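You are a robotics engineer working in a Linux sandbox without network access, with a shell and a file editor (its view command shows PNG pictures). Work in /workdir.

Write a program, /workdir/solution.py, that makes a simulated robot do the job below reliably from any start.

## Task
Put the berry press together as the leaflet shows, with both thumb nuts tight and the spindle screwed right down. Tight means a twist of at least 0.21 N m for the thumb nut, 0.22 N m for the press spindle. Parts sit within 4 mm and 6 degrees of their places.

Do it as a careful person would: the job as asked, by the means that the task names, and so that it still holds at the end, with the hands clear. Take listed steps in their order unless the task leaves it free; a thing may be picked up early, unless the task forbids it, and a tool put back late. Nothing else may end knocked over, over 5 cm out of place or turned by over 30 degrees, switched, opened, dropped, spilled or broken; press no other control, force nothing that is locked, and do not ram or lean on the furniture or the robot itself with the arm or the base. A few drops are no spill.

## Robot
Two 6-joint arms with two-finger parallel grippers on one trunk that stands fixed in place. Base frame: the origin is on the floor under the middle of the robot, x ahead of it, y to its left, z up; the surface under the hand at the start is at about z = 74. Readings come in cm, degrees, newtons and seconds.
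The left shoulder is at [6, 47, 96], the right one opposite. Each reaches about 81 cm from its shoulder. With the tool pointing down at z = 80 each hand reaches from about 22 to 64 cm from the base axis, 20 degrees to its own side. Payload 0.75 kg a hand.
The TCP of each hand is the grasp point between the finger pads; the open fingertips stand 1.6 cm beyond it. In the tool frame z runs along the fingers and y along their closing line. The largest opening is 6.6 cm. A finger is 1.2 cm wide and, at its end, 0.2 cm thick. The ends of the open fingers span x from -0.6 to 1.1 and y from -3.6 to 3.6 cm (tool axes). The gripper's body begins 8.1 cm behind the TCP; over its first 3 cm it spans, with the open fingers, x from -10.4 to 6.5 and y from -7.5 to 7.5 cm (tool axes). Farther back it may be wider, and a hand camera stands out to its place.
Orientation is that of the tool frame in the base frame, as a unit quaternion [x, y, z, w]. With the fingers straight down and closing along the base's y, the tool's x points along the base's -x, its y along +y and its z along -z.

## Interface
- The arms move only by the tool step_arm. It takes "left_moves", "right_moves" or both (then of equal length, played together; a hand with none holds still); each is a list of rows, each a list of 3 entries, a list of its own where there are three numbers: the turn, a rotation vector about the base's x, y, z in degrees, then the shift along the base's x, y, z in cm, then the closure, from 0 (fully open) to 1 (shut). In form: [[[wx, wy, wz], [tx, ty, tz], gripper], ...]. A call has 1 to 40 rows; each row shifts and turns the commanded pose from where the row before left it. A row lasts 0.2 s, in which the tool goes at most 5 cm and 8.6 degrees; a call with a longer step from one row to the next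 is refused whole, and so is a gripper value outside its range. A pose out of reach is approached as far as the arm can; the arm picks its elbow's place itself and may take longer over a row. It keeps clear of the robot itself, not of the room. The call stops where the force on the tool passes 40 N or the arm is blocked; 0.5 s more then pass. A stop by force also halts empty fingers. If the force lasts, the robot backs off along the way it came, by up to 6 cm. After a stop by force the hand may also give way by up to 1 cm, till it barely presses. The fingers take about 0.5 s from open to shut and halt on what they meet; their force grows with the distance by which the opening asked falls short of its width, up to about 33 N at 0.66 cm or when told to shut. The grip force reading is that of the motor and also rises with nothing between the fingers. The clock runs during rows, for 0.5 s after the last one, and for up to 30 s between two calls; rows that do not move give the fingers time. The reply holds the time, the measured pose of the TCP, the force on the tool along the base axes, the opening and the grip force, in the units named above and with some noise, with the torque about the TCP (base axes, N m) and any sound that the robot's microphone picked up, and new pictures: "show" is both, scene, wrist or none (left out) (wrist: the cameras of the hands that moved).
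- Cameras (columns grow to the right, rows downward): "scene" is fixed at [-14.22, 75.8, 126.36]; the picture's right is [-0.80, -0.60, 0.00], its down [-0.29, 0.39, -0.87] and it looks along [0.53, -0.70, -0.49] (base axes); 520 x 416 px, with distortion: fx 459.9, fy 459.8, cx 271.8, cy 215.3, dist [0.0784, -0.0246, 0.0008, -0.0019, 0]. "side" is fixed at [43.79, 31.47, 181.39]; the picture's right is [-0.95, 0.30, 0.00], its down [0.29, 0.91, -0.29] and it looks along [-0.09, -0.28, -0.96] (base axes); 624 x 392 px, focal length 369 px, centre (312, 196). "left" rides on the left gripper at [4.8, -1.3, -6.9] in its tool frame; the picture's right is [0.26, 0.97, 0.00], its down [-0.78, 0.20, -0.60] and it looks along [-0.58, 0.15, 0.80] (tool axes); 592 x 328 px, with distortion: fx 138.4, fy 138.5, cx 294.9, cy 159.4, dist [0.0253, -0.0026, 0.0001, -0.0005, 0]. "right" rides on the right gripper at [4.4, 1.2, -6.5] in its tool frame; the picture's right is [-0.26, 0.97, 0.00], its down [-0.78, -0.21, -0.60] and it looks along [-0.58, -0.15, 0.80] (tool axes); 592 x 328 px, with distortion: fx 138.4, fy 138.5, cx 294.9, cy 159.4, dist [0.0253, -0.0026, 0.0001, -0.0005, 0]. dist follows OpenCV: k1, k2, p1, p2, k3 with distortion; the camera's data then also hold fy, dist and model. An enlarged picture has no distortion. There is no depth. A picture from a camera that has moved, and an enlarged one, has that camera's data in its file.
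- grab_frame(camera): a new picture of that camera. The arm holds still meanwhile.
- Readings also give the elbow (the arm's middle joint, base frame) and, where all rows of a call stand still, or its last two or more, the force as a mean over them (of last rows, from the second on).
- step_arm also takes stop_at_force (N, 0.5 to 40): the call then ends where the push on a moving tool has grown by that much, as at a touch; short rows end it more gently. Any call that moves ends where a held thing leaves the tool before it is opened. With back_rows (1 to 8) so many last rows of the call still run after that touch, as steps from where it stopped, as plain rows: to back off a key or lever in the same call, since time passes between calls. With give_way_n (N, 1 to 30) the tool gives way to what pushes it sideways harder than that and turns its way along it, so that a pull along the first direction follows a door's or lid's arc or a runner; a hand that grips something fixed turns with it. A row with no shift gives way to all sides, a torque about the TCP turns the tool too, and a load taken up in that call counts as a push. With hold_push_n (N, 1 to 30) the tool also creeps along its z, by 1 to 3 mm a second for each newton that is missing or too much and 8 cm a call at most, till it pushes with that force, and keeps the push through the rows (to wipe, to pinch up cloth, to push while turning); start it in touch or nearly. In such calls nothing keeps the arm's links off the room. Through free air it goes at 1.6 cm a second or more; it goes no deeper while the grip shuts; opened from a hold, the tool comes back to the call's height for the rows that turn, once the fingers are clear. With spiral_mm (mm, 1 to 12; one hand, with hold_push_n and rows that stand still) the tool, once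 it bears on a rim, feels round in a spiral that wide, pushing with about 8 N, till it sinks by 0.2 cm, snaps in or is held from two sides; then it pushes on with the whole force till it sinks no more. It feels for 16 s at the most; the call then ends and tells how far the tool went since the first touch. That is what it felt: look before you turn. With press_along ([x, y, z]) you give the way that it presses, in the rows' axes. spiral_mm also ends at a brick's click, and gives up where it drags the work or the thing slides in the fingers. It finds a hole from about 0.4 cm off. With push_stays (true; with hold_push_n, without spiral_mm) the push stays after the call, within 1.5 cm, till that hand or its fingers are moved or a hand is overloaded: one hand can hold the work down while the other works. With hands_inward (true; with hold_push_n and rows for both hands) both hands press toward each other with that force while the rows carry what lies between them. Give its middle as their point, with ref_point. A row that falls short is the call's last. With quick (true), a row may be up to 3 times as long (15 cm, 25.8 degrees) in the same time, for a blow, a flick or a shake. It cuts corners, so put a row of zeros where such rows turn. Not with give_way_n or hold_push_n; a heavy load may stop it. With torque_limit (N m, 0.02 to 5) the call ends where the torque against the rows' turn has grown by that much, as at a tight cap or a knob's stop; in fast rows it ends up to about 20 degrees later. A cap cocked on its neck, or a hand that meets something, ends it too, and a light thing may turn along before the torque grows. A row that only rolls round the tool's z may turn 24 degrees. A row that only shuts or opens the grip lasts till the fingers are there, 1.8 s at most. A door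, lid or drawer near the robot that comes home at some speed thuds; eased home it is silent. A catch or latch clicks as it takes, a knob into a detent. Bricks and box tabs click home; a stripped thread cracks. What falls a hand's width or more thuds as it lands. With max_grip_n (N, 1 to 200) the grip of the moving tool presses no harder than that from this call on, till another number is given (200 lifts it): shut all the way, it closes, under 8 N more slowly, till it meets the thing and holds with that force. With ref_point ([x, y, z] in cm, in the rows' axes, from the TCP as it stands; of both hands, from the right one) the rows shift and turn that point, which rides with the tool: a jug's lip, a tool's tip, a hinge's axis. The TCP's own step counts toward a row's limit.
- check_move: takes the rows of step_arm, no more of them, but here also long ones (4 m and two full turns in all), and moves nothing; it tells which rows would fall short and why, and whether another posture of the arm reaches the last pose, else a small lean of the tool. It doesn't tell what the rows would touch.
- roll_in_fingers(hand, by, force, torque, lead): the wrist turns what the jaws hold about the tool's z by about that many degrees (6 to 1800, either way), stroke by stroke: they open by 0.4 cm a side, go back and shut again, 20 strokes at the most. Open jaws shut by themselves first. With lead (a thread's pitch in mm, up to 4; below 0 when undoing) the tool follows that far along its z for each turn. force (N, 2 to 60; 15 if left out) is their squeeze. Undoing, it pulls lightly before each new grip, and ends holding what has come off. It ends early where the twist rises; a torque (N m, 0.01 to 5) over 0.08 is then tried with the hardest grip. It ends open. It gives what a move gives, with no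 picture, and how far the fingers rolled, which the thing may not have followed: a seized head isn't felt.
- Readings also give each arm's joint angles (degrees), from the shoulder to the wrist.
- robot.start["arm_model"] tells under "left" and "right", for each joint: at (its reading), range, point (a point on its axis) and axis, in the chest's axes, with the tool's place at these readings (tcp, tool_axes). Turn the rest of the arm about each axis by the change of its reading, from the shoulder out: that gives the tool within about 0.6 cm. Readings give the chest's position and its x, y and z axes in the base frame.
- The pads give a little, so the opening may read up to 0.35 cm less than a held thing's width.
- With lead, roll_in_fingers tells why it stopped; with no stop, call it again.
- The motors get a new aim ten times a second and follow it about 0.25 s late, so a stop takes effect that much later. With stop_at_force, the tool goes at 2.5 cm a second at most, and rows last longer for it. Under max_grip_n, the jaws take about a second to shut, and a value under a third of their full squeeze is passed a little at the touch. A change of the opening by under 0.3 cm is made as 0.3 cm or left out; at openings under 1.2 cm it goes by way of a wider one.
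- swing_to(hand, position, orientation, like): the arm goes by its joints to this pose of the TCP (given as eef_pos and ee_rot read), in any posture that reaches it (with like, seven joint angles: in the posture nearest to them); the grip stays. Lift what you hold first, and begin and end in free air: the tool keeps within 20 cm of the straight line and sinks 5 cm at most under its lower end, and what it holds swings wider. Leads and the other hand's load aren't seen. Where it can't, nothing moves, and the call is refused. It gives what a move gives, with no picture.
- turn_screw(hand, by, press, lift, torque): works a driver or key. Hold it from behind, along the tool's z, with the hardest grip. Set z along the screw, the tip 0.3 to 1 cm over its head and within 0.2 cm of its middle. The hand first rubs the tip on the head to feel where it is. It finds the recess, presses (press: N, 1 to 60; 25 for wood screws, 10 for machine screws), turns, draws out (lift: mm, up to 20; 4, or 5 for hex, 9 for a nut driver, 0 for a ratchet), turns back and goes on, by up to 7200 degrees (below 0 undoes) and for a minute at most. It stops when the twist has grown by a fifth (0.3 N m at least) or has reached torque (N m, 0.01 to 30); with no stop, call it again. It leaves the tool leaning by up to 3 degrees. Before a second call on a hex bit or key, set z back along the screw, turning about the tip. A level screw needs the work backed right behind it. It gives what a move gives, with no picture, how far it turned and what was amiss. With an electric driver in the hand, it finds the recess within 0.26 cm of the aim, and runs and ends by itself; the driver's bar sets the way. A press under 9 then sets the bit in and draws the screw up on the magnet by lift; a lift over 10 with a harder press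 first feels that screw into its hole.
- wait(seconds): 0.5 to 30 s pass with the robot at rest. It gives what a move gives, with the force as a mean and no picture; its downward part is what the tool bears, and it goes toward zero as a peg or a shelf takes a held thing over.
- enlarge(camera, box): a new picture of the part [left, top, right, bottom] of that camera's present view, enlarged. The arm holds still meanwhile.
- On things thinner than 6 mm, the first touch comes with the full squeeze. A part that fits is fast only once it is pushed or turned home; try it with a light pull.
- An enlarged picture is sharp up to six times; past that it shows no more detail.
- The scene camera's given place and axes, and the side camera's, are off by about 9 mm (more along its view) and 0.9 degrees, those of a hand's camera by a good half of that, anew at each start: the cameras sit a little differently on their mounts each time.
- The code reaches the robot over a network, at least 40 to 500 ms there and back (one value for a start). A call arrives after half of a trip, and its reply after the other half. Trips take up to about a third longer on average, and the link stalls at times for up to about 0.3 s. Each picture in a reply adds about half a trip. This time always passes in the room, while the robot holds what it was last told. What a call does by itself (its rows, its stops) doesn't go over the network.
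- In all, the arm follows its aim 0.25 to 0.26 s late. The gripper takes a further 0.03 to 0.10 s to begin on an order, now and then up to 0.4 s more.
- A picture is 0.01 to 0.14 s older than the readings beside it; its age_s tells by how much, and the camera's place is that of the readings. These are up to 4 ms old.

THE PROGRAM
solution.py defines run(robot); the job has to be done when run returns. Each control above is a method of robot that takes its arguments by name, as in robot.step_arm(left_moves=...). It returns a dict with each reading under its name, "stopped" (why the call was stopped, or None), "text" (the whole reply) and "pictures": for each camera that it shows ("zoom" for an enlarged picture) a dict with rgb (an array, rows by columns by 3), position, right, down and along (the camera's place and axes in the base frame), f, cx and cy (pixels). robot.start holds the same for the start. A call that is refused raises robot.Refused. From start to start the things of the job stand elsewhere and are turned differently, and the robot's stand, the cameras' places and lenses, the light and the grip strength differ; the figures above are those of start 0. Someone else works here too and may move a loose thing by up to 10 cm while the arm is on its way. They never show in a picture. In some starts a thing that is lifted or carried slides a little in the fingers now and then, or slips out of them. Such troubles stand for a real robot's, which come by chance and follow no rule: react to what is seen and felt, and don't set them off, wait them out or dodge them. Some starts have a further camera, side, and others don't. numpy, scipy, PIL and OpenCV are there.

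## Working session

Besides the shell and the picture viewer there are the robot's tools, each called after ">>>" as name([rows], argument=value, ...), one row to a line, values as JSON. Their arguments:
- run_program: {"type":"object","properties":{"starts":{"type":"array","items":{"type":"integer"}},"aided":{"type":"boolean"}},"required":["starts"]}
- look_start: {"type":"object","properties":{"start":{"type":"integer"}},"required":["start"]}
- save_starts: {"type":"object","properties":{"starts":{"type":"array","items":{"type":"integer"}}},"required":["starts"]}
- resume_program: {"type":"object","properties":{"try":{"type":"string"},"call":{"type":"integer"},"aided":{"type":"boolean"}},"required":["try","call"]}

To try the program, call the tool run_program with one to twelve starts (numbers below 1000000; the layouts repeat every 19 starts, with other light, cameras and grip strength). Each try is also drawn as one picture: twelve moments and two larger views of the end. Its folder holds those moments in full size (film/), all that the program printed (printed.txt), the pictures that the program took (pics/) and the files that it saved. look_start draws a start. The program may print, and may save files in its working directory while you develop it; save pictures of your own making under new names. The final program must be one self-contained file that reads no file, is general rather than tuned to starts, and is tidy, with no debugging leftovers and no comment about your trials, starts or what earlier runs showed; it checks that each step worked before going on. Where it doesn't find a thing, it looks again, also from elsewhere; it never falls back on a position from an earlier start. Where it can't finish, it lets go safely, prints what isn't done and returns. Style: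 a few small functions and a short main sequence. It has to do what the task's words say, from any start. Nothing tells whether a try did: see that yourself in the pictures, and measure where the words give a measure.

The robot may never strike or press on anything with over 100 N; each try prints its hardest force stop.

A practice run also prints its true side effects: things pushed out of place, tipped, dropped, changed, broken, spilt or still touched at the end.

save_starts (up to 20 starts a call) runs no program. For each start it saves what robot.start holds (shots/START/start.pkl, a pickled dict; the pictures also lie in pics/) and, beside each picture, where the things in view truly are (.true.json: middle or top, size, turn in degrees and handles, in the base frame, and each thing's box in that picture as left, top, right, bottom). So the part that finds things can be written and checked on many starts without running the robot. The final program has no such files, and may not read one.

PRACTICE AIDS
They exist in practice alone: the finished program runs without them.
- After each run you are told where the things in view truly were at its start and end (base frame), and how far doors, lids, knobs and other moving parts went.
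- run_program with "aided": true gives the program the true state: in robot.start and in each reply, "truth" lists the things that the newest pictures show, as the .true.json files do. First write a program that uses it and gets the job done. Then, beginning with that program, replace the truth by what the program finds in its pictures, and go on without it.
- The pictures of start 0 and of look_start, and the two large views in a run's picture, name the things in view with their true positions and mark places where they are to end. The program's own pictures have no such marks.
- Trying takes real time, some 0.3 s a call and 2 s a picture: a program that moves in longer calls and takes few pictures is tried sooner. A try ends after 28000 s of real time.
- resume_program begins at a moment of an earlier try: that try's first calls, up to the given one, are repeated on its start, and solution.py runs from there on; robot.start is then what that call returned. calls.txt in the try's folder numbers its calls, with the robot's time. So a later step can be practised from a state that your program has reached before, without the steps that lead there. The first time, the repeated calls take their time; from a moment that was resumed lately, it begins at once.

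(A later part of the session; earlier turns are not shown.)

View /tmp/m_side0.png

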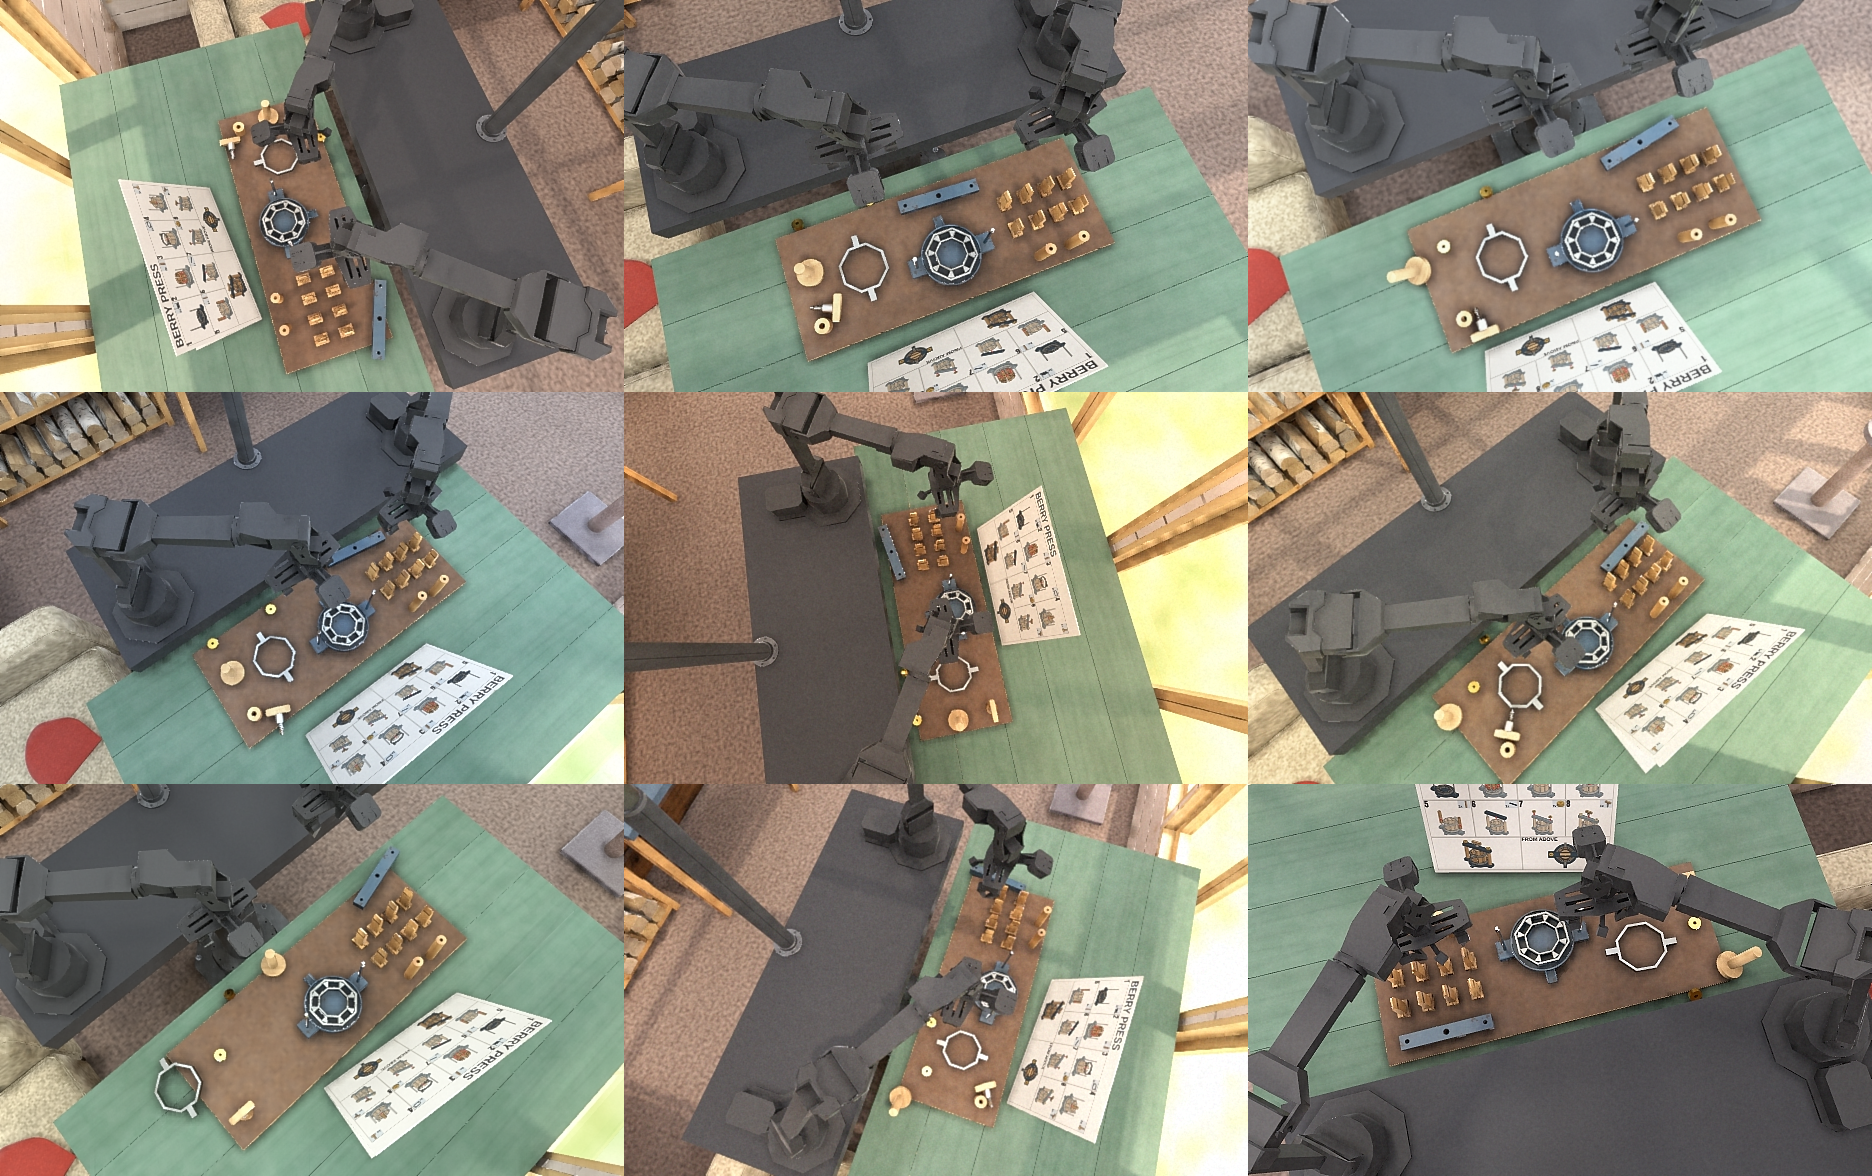

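View /tmp/m_scene0.png

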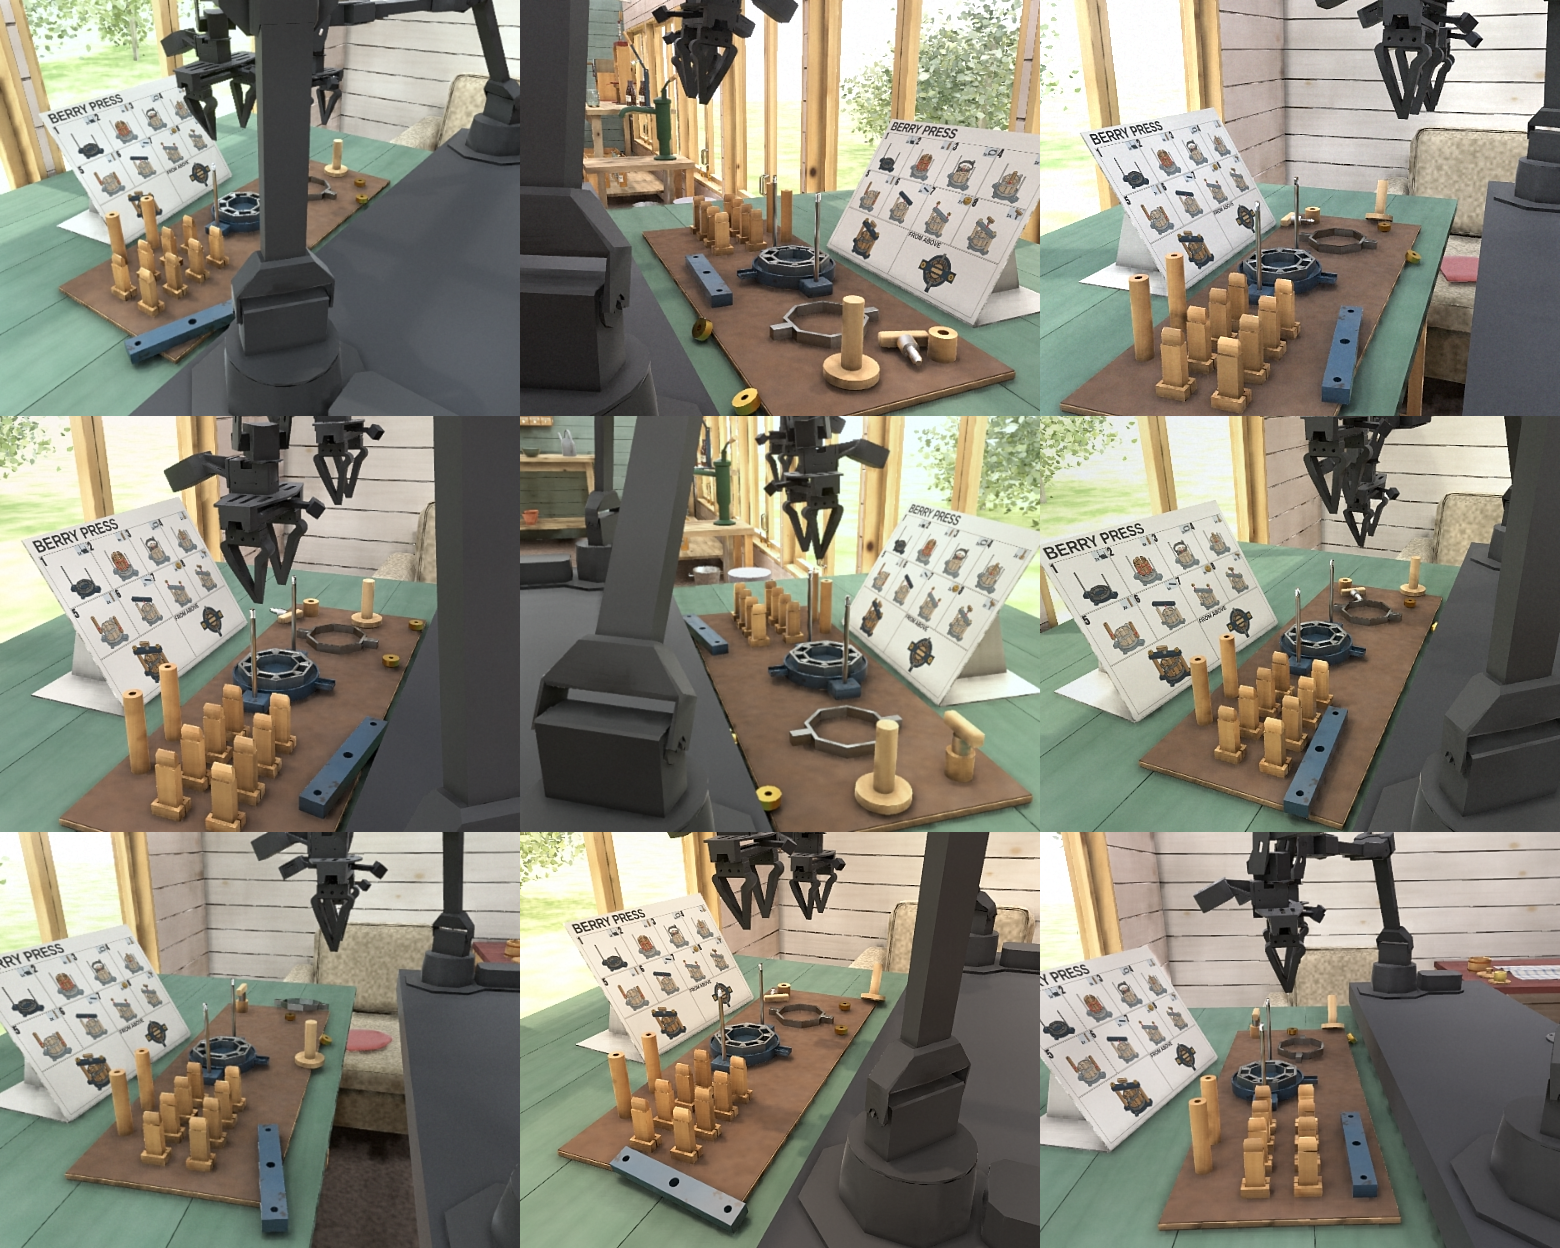

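```bash
cd /workdir; cat > solution.py <<'E'
import numpy as np, cv2
def run(robot):
    def z(name,cam,box):
        r=robot.enlarge(camera=cam,box=box)
        p=r['pictures']['zoom']
        print(name,{k:v for k,v in p.items() if k!='rgb'},p['rgb'].shape, r['text'][:300])
    z('leaf','scene',[0,70,260,300])
    z('leaf','scene',[10,100,130,200])
    z('leaf','scene',[100,90,220,190])
    z('leaf','scene',[40,160,160,260])
    z('leaf','scene',[130,140,250,240])
    z('base','scene',[210,130,350,320])
    z('st','scene',[80,220,290,416])
    z('sp','scene',[260,150,430,290])
    z('base','side',[295,180,395,280])
    z('sp','side',[200,230,320,350])
    z('leaf','side',[300,240,520,392])
    z('st','side',[355,130,465,230])
E
```

```text
(no output)
```

>>> run_program(starts=[3], aided=true)

```text
start 3: the program ran to its end; ended at 8 s after 12 calls; force stops 0; side effects: none; picture: runs/002_start3/film.png
truly, at the start (base frame, cm): oak stave middle [32.5, 9.0, 79.3], turned -90.0 degrees; oak stave middle [32.5, 14.5, 79.3], turned -90.0 degrees; oak stave middle [32.5, 20.0, 79.3], turned -90.0 degrees; oak stave middle [32.5, 25.5, 79.3], turned -90.0 degrees; oak stave middle [39.5, 9.0, 79.3], turned -90.0 degrees; oak stave middle [39.5, 14.5, 79.3], turned -90.0 degrees; oak stave middle [39.5, 20.0, 79.3], turned -90.0 degrees; oak stave middle [39.5, 25.5, 79.3], turned -90.0 degrees; basket hoop middle [35.5, -28.5, 76.0], turned -90.0 degrees; press ram middle [32.4, -40.2, 79.9], turned 7.0 degrees; press beam middle [22.7, 10.2, 76.2], turned 81.0 degrees; hollow post middle [47.5, 12.0, 80.7], turned -90.0 degrees; hollow post middle [47.5, 20.0, 80.7], turned -90.0 degrees; thumb nut middle [23.6, -21.7, 76.0],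 turned 96.0 degrees; thumb nut middle [22.3, -40.4, 76.0], turned -139.0 degrees; press spindle middle [50.2, -36.7, 76.3], turned -113.0 degrees
truly, at the end (base frame, cm): oak stave middle [32.5, 9.0, 79.3], turned -90.0 degrees; oak stave middle [32.5, 14.5, 79.3], turned -90.0 degrees; oak stave middle [32.5, 20.0, 79.3], turned -90.0 degrees; oak stave middle [32.5, 25.5, 79.3], turned -90.0 degrees; oak stave middle [39.5, 9.0, 79.3], turned -90.0 degrees; oak stave middle [39.5, 14.5, 79.3], turned -90.0 degrees; oak stave middle [39.5, 20.0, 79.3], turned -90.0 degrees; oak stave middle [39.5, 25.5, 79.3], turned -90.0 degrees; basket hoop middle [35.5, -28.5, 76.0], turned -90.0 degrees; press ram middle [32.4, -40.2, 79.9], turned 7.0 degrees; press beam middle [22.7, 10.2, 76.2], turned 81.0 degrees; hollow post middle [47.5, 12.0, 80.7], turned -90.0 degrees; hollow post middle [47.5, 20.0, 80.7], turned -90.0 degrees; thumb nut middle [23.6, -21.7, 76.0], turned 96.0 degrees; thumb nut middle [22.3, -40.4, 76.0], turned -139.0 degrees; press spindle middle [50.2, -36.7, 76.3], turned -113.0 degrees
.3805]), 'f': 2384.5, 'cx': 972.3, 'cy': 230.8, 'age_s': 0.12} (417, 520, 3) 4.19 times; it has an f, cx and cy of its own
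leaf {'position': array([  8.25,  71.11, 119.27]), 'right': array([-0.9254, -0.3791,  0.    ]), 'down': array([-0.1443,  0.3521, -0.9248]), 'along': array([ 0.3506, -0.8557, -0.3805]), 'f': 2376.6, 'cx': 599.8, 'cy': 314.1, 'age_s': 0.106} (417, 520, 3) 4.18 times; it has an f, cx and cy of its own
base {'position': array([  8.25,  71.11, 119.27]), 'right': array([-0.9254, -0.3791,  0.    ]), 'down': array([-0.1443,  0.3521, -0.9248]), 'along': array([ 0.3506, -0.8557, -0.3805]), 'f': 1251.6, 'cx': 241.8, 'cy': 187.4, 'age_s': 0.127} (417, 520, 3) 2.20 times; it has an f, cx and cy of its own
st {'position': array([  8.25,  71.11, 119.27]), 'right': array([-0.9254, -0.3791,  0.    ]), 'down': array([-0.1443,  0.3521, -0.9248]), 'along': array([ 0.3506, -0.8557, -0.3805]), 'f': 1222.2, 'cx': 444.3, 'cy': -10.0, 'age_s': 0.113} (417, 520, 3) 2.15 times; it has an f, cx and cy of its own
sp {'position': array([  8.25,  71.11, 119.27]), 'right': array([-0.9254, -0.3791,  0.    ]), 'down': array([-0.1443,  0.3521, -0.9248]), 'along': array([ 0.3506, -0.8557, -0.3805]), 'f': 1697.0, 'cx': 42.5, 'cy': 194.6, 'age_s': 0.108} (417, 520, 3) 2.98 times; it has an f, cx and cy of its own
base {'position': array([ 56.6 , -29.99, 174.9 ]), 'right': array([0.5916, 0.8062, 0.    ]), 'down': array([ 0.7526, -0.5523, -0.3586]), 'along': array([-0.2891,  0.2121, -0.9335]), 'f': 1404.6, 'cx': 182.6, 'cy': 62.7, 'age_s': 0.122} (392, 624, 3) 3.92 times; it has an f, cx and cy of its own
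sp {'position': array([ 56.6 , -29.99, 174.9 ]), 'right': array([0.5916, 0.8062, 0.    ]), 'down': array([ 0.7526, -0.5523, -0.3586]), 'along': array([-0.2891,  0.2121, -0.9335]), 'f': 1170.5, 'cx': 481.9, 'cy': -111.1, 'age_s': 0.11} (392, 624, 3) 3.27 times; it has an f, cx and cy of its own
leaf {'position': array([ 56.6 , -29.99, 174.9 ]), 'right': array([0.5916, 0.8062, 0.    ]), 'down': array([ 0.7526, -0.5523, -0.3586]), 'along': array([-0.2891,  0.2121, -0.9335]), 'f': 924.1, 'cx': 59.3, 'cy': -113.5, 'age_s': 0.099} (392, 624, 3) 2.58 times; it has an f, cx and cy of its own
st {'position': array([ 56.6 , -29.99, 174.9 ]), 'right': array([0.5916, 0.8062, 0.    ]), 'down': array([ 0.7526, -0.5523, -0.3586]), 'along': array([-0.2891,  0.2121, -0.9335]), 'f': 1404.6, 'cx': -72.2, 'cy': 258.7, 'age_s': 0.118} (392, 624, 3) 3.92 times; it has an f, cx and cy of its own
```

```bash
cd /workdir; ls -R runs/002_start3 | head -50; cat runs/002_start3/calls.txt; python3 -c "
import cv2,numpy as np,glob
f=sorted(glob.glob('runs/002_start3/pics/*zoom*.png'))
ims=[cv2.imread(x) for x in f]
cv2.imwrite('/tmp/a.png',np.vstack([np.hstack(ims[1:3]),np.hstack(ims[3:5])]))
cv2.imwrite('/tmp/b.png',np.vstack([np.hstack([ims[0],ims[5]]),np.hstack(ims[6:8])]))
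cv2.imwrite('/tmp/c.png',np.vstack([np.hstack(ims[8:10]),np.hstack(ims[10:12])]))
"
```

```text
runs/002_start3:
calls.txt
film
film.png
pics
printed.txt
solution.py

runs/002_start3/film:
00_0s.png
01_0s.png
02_0s.png
03_5s.png
04_5s.png
05_5s.png
06_5s.png
07_5s.png
08_5s.png
09_8s.png
10_8s.png
11_8s.png

runs/002_start3/pics:
000_left.json
000_left.png
000_right.json
000_right.png
000_scene.json
000_scene.png
000_side.json
000_side.png
001_zoom.json
001_zoom.png
002_zoom.json
002_zoom.png
003_zoom.json
003_zoom.png
004_zoom.json
004_zoom.png
005_zoom.json
005_zoom.png
006_zoom.json
006_zoom.png
007_zoom.json
007_zoom.png
008_zoom.json
008_zoom.png
009_zoom.json
009_zoom.png
011_zoom.json
1 0.3 s enlarge
2 0.9 s enlarge
3 1.5 s enlarge
4 2.1 s enlarge
5 2.8 s enlarge
6 3.4 s enlarge
7 4.1 s enlarge
8 4.7 s enlarge
9 5.4 s enlarge
10 6.0 s enlarge
11 6.6 s enlarge
12 7.3 s enlarge
```

View /tmp/a.png

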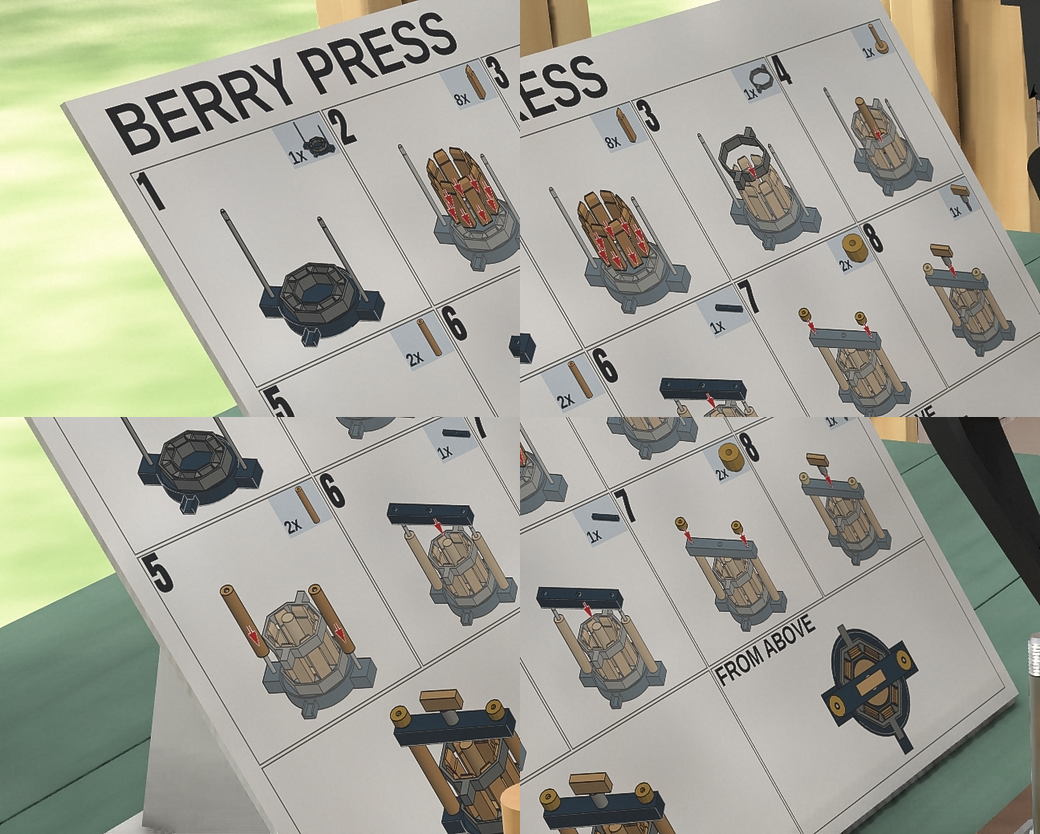

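View /tmp/b.png

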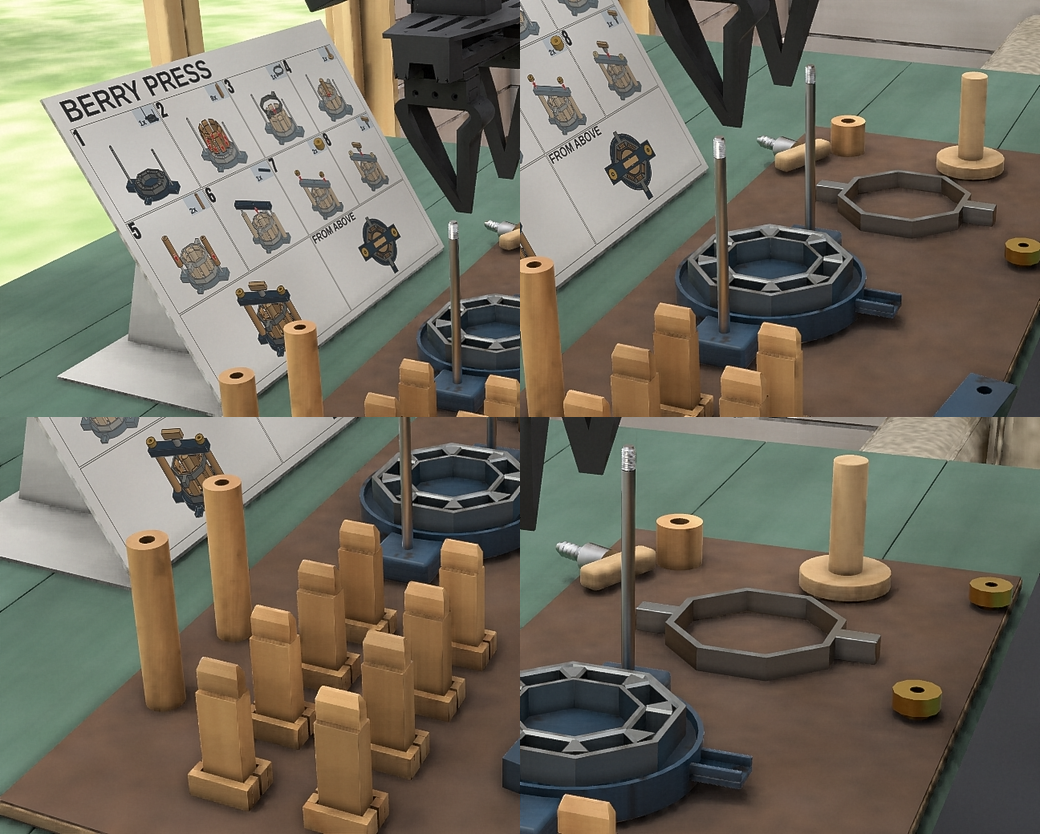

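View /tmp/c.png

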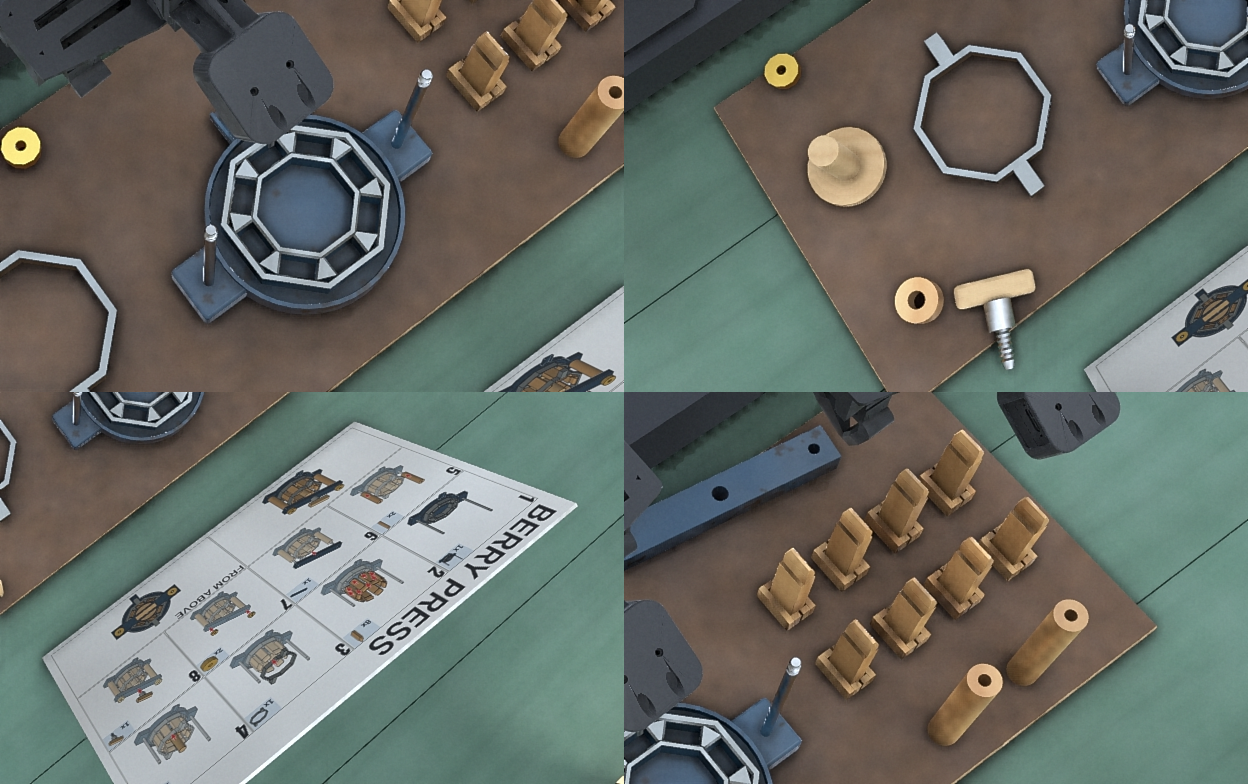

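View /workdir/runs/002_start3/film.png

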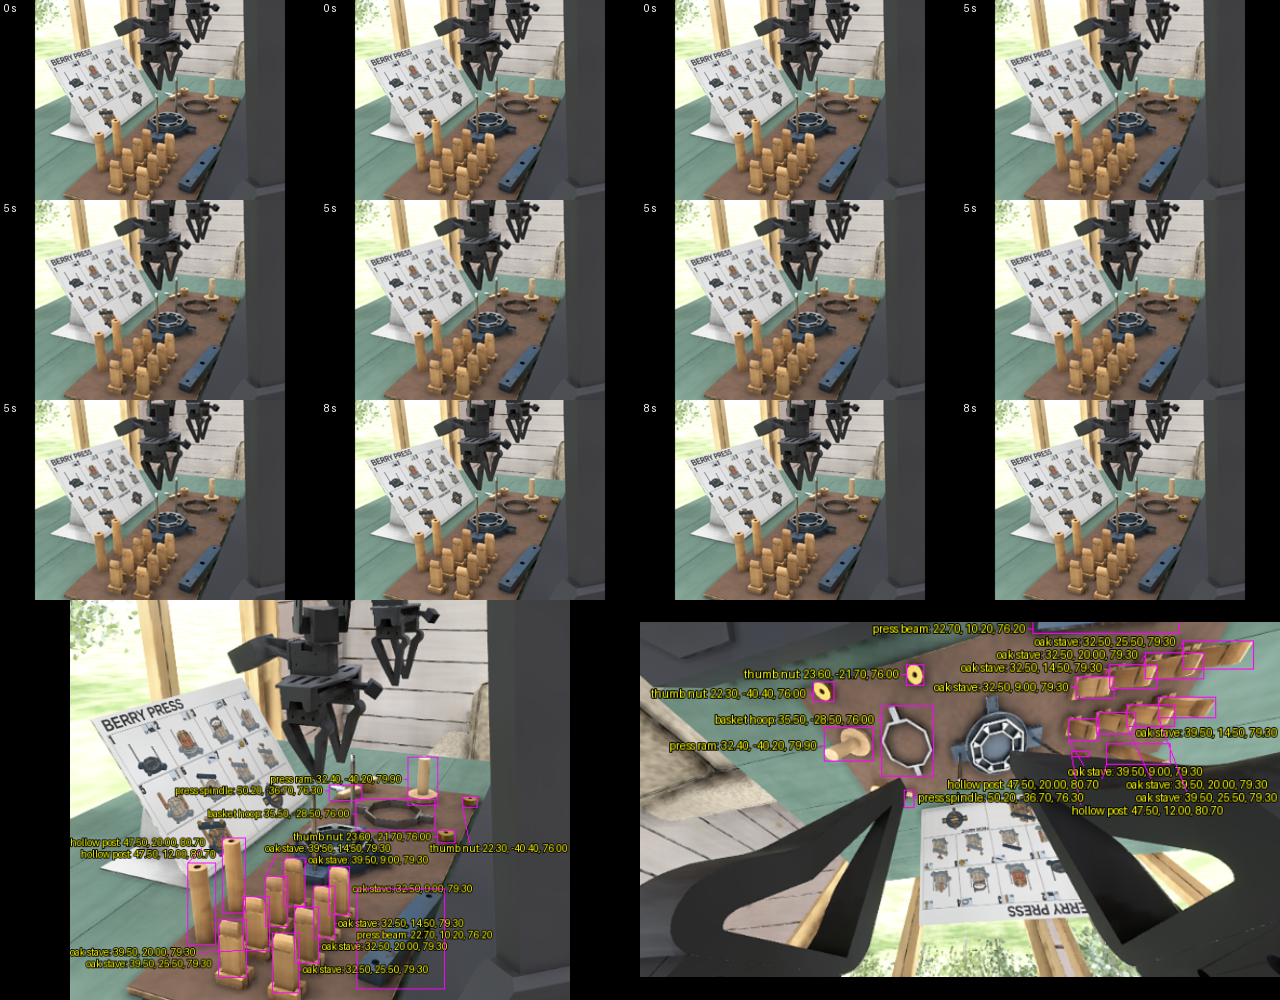

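```bash
mkdir -p /workdir/dev; cd /workdir; cat > dev/base0.py <<'E'
import numpy as np, cv2, pickle, time, os
from scipy.spatial.transform import Rotation as Rot
np.set_printoptions(precision=2,suppress=True,linewidth=200)
LOG=[]
class Rec:
    def __init__(s,robot):
        s.r=robot; s.start=robot.start; s.Refused=robot.Refused; s.last=dict(robot.start); LOG.append(('start',{},robot.start))
    def __getattr__(s,n):
        f=getattr(s.r,n)
        def g(**k):
            t=time.time(); r=f(**k); LOG.append((n,k,r,time.time()-t)); s.last.update(r); return r
        return g
def save():
    pickle.dump(LOG,open('log.pkl','wb'))
def pose(R,h):
    return np.array(R.last[h+'_eef_pos']),Rot.from_quat(R.last[h+'_ee_rot'])
DOWN=Rot.from_quat([0,1,0,0])
def down(yaw=0,pitch=0):
    return Rot.from_euler('z',yaw,degrees=True)*Rot.from_euler('y',pitch,degrees=True)*DOWN
def go(R,h,p,q,g=0,n=None,**k):
    p0,q0=pose(R,h); d=np.array(p)-p0; w=np.degrees((q*q0.inv()).as_rotvec())
    n=n or int(max(1,np.ceil(np.linalg.norm(d)/3),np.ceil(np.linalg.norm(w)/7)))
    return R.step_arm(**{h+'_moves':[[list(w/n),list(d/n),g]]*n},**k)
def err(R,h,p,q):
    p0,q0=pose(R,h); return np.r_[p0-p,np.degrees((q0*q.inv()).as_rotvec())]
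E
cat dev/base0.py > solution.py; cat >> solution.py <<'E'
def run(robot):
    R=Rec(robot); print(os.getcwd(),os.cpu_count())
    t=time.time(); a=np.random.rand(600,600); np.linalg.svd(a); print('svd',time.time()-t)
    r=go(R,'left',[30,42,108],down()); print(r['text'])
    h='right'
    P=np.array([37,-8,97.]); q=down()
    for i in range(6):
        r=go(R,h,P,q); print('it',r['t'],err(R,h,P,q),r[h+'_contact_force'],r[h+'_ft_torque'])
    R.grab_frame(camera=h)
    R.enlarge(camera=h,box=[197,50,395,160])
    for ax in range(3):
        for sg in [1]*6+[-1]*12+[1]*6:
            d=[0,0,0]; d[ax]=0.15*sg
            r=R.step_arm(right_moves=[[[0,0,0],d,0]]); print('ax',ax,sg,err(R,h,P,q),r[h+'_contact_force'])
    r=R.step_arm(right_moves=[[[0,0,0],[0,0,0],1]]*4,show='wrist'); print(r['text'])
    R.enlarge(camera=h,box=[197,104,395,214])
    r=R.step_arm(right_moves=[[[0,0,0],[0,0,0],0.7]]*4,show='both'); print(r['text'])
    print(np.mean([l[3] for l in LOG[1:] if l[0]=='step_arm']),[round(l[3],1) for l in LOG[1:] if l[0]!='step_arm'])
    save()
E
```

```text
(no output)
```

>>> run_program(starts=[3], aided=true)

```text
start 3: the program ran to its end; ended at 100 s after 84 calls; force stops 0; side effects: none; picture: runs/003_start3/film.png
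truly, at the start (base frame, cm): oak stave middle [32.5, 9.0, 79.3], turned -90.0 degrees; oak stave middle [32.5, 14.5, 79.3], turned -90.0 degrees; oak stave middle [32.5, 20.0, 79.3], turned -90.0 degrees; oak stave middle [32.5, 25.5, 79.3], turned -90.0 degrees; oak stave middle [39.5, 9.0, 79.3], turned -90.0 degrees; oak stave middle [39.5, 14.5, 79.3], turned -90.0 degrees; oak stave middle [39.5, 20.0, 79.3], turned -90.0 degrees; oak stave middle [39.5, 25.5, 79.3], turned -90.0 degrees; basket hoop middle [35.5, -28.5, 76.0], turned -90.0 degrees; press ram middle [32.4, -40.2, 79.9], turned 7.0 degrees; press beam middle [22.7, 10.2, 76.2], turned 81.0 degrees; hollow post middle [47.5, 12.0, 80.7], turned -90.0 degrees; hollow post middle [47.5, 20.0, 80.7], turned -90.0 degrees; thumb nut middle [23.6, -21.7, 76.0], turned 96.0 degrees; thumb nut middle [22.3, -40.4, 76.0], turned -139.0 degrees; press spindle middle [50.2, -36.7, 76.3], turned -113.0 degrees
truly, at the end (base frame, cm): oak stave middle [32.5, 9.0, 79.3], turned -90.0 degrees; oak stave middle [32.5, 14.5, 79.3], turned -90.0 degrees; oak stave middle [32.5, 20.0, 79.3], turned -90.0 degrees; oak stave middle [32.5, 25.5, 79.3], turned -90.0 degrees; oak stave middle [39.5, 9.0, 79.3], turned -90.0 degrees; oak stave middle [39.5, 14.5, 79.3], turned -90.0 degrees; oak stave middle [39.5, 20.0, 79.3], turned -90.0 degrees; oak stave middle [39.5, 25.5, 79.3], turned -90.0 degrees; basket hoop middle [35.5, -28.5, 76.0], turned -90.0 degrees; press ram middle [32.4, -40.2, 79.9], turned 7.0 degrees; press beam middle [22.7, 10.2, 76.2], turned 81.0 degrees; hollow post middle [47.5, 12.0, 80.7], turned -90.0 degrees; hollow post middle [47.5, 20.0, 80.7], turned -90.0 degrees; thumb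 nut middle [23.6, -21.7, 76.0], turned 96.0 degrees; thumb nut middle [22.3, -40.4, 76.0], turned -139.0 degrees; press spindle middle [50.2, -36.7, 76.3], turned -113.0 degrees
 0.    0.  ] [1.2, 1.7, 3.5]
ax 2 -1 [ 0.01 -0.1   0.06 -0.11  0.11  0.  ] [3.2, 3.0, 3.8]
ax 2 -1 [ 0.06 -0.05  0.03  0.    0.    0.  ] [1.1, 2.7, 4.0]
ax 2 -1 [ 0.02 -0.08 -0.19 -0.11  0.11  0.  ] [1.4, 2.9, 3.7]
ax 2 -1 [ 0.06 -0.04 -0.24  0.11  0.    0.  ] [0.9, 1.8, 2.6]
ax 2 -1 [ 0.06 -0.06 -0.37  0.    0.    0.  ] [1.4, 1.9, 3.8]
ax 2 -1 [ 0.01 -0.1  -0.55  0.    0.11  0.  ] [2.7, 2.8, 3.8]
ax 2 1 [ 0.   -0.11 -0.6  -0.11  0.11  0.  ] [-1.9, -3.4, 0.7]
ax 2 1 [-0.03 -0.13 -0.65 -0.23  0.23  0.  ] [-5.1, -7.3, -2.3]
ax 2 1 [-0.05 -0.15 -0.61 -0.34  0.34  0.11] [-6.9, -9.0, -3.3]
ax 2 1 [-0.06 -0.15 -0.48 -0.34  0.34  0.11] [-6.3, -8.7, -3.9]
ax 2 1 [-0.07 -0.13 -0.33 -0.34  0.34  0.11] [-6.5, -7.6, -3.3]
ax 2 1 [-0.06 -0.13 -0.2  -0.34  0.34  0.11] [-6.8, -7.2, -3.1]
t: 96.3
left_eef_pos: [29.94, 41.95, 108.38]
left_ee_rot: [-0.003, 1.0, -0.004, -0.002]
left_contact_force: [0.1, -0.3, 0.1]
left_mean force: [0.31, -0.21, -0.03]
left_ft_torque: [-0.03, -0.01, 0.02]
left_finger_gap: 6.6
left_grasp_force: 0.0
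left_joint angles: [11.5, -21.4, 0.0, 107.1, 0.5, 94.4, 11.8]
left_elbow: [0.68, 48.1, 126.1]
right_eef_pos: [36.94, -8.13, 96.85]
right_ee_rot: [-0.001, 1.0, -0.004, -0.004]
right_contact_force: [-6.1, -8.4, -2.4]
right_mean force: [-6.74, -8.87, -3.61]
right_ft_torque: [0.23, -0.12, 0.04]
right_finger_gap: 0.0
right_grasp_force: 24.7
right_joint angles: [51.4, 29.5, 0.0, 64.9, 0.1, 86.1, 51.3]
right_elbow: [18.39, -31.39, 119.18]
right joints allow a turn about the tool's z of: [120.0, -220.0]
chest position: [0.02, 0.01, 96.0]
chest axes: [[1.0, 0.0, 0.0], [0.0, 1.0, 0.0], [0.0, 0.0, 1.0]]
t: 99.1
left_eef_pos: [29.94, 41.95, 108.39]
left_ee_rot: [-0.003, 1.0, -0.004, -0.002]
left_contact_force: [-0.3, -0.3, -0.5]
left_mean force: [0.22, 0.14, 0.24]
left_ft_torque: [0.03, 0.0, 0.05]
left_finger_gap: 6.6
left_grasp_force: 0.0
left_joint angles: [11.5, -21.4, 0.0, 107.1, 0.5, 94.4, 11.8]
left_elbow: [0.68, 48.1, 126.1]
right_eef_pos: [36.94, -8.12, 96.88]
right_ee_rot: [-0.001, 1.0, -0.004, -0.004]
right_contact_force: [-7.2, -8.4, -2.3]
right_mean force: [-6.38, -8.78, -3.34]
right_ft_torque: [0.27, -0.15, 0.06]
right_finger_gap: 1.99
right_grasp_force: 0.1
right_joint angles: [51.5, 29.6, 0.0, 64.8, 0.1, 86.3, 51.3]
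right_elbow: [18.5, -31.4, 119.21]
right joints allow a turn about the tool's z of: [120.0, -220.0]
chest position: [0.02, 0.01, 96.0]
chest axes: [[1.0, 0.0, 0.0], [0.0, 1.0, 0.0], [0.0, 0.0, 1.0]]
0.8685188381760208 [0.8, 1.0, 0.9]
```

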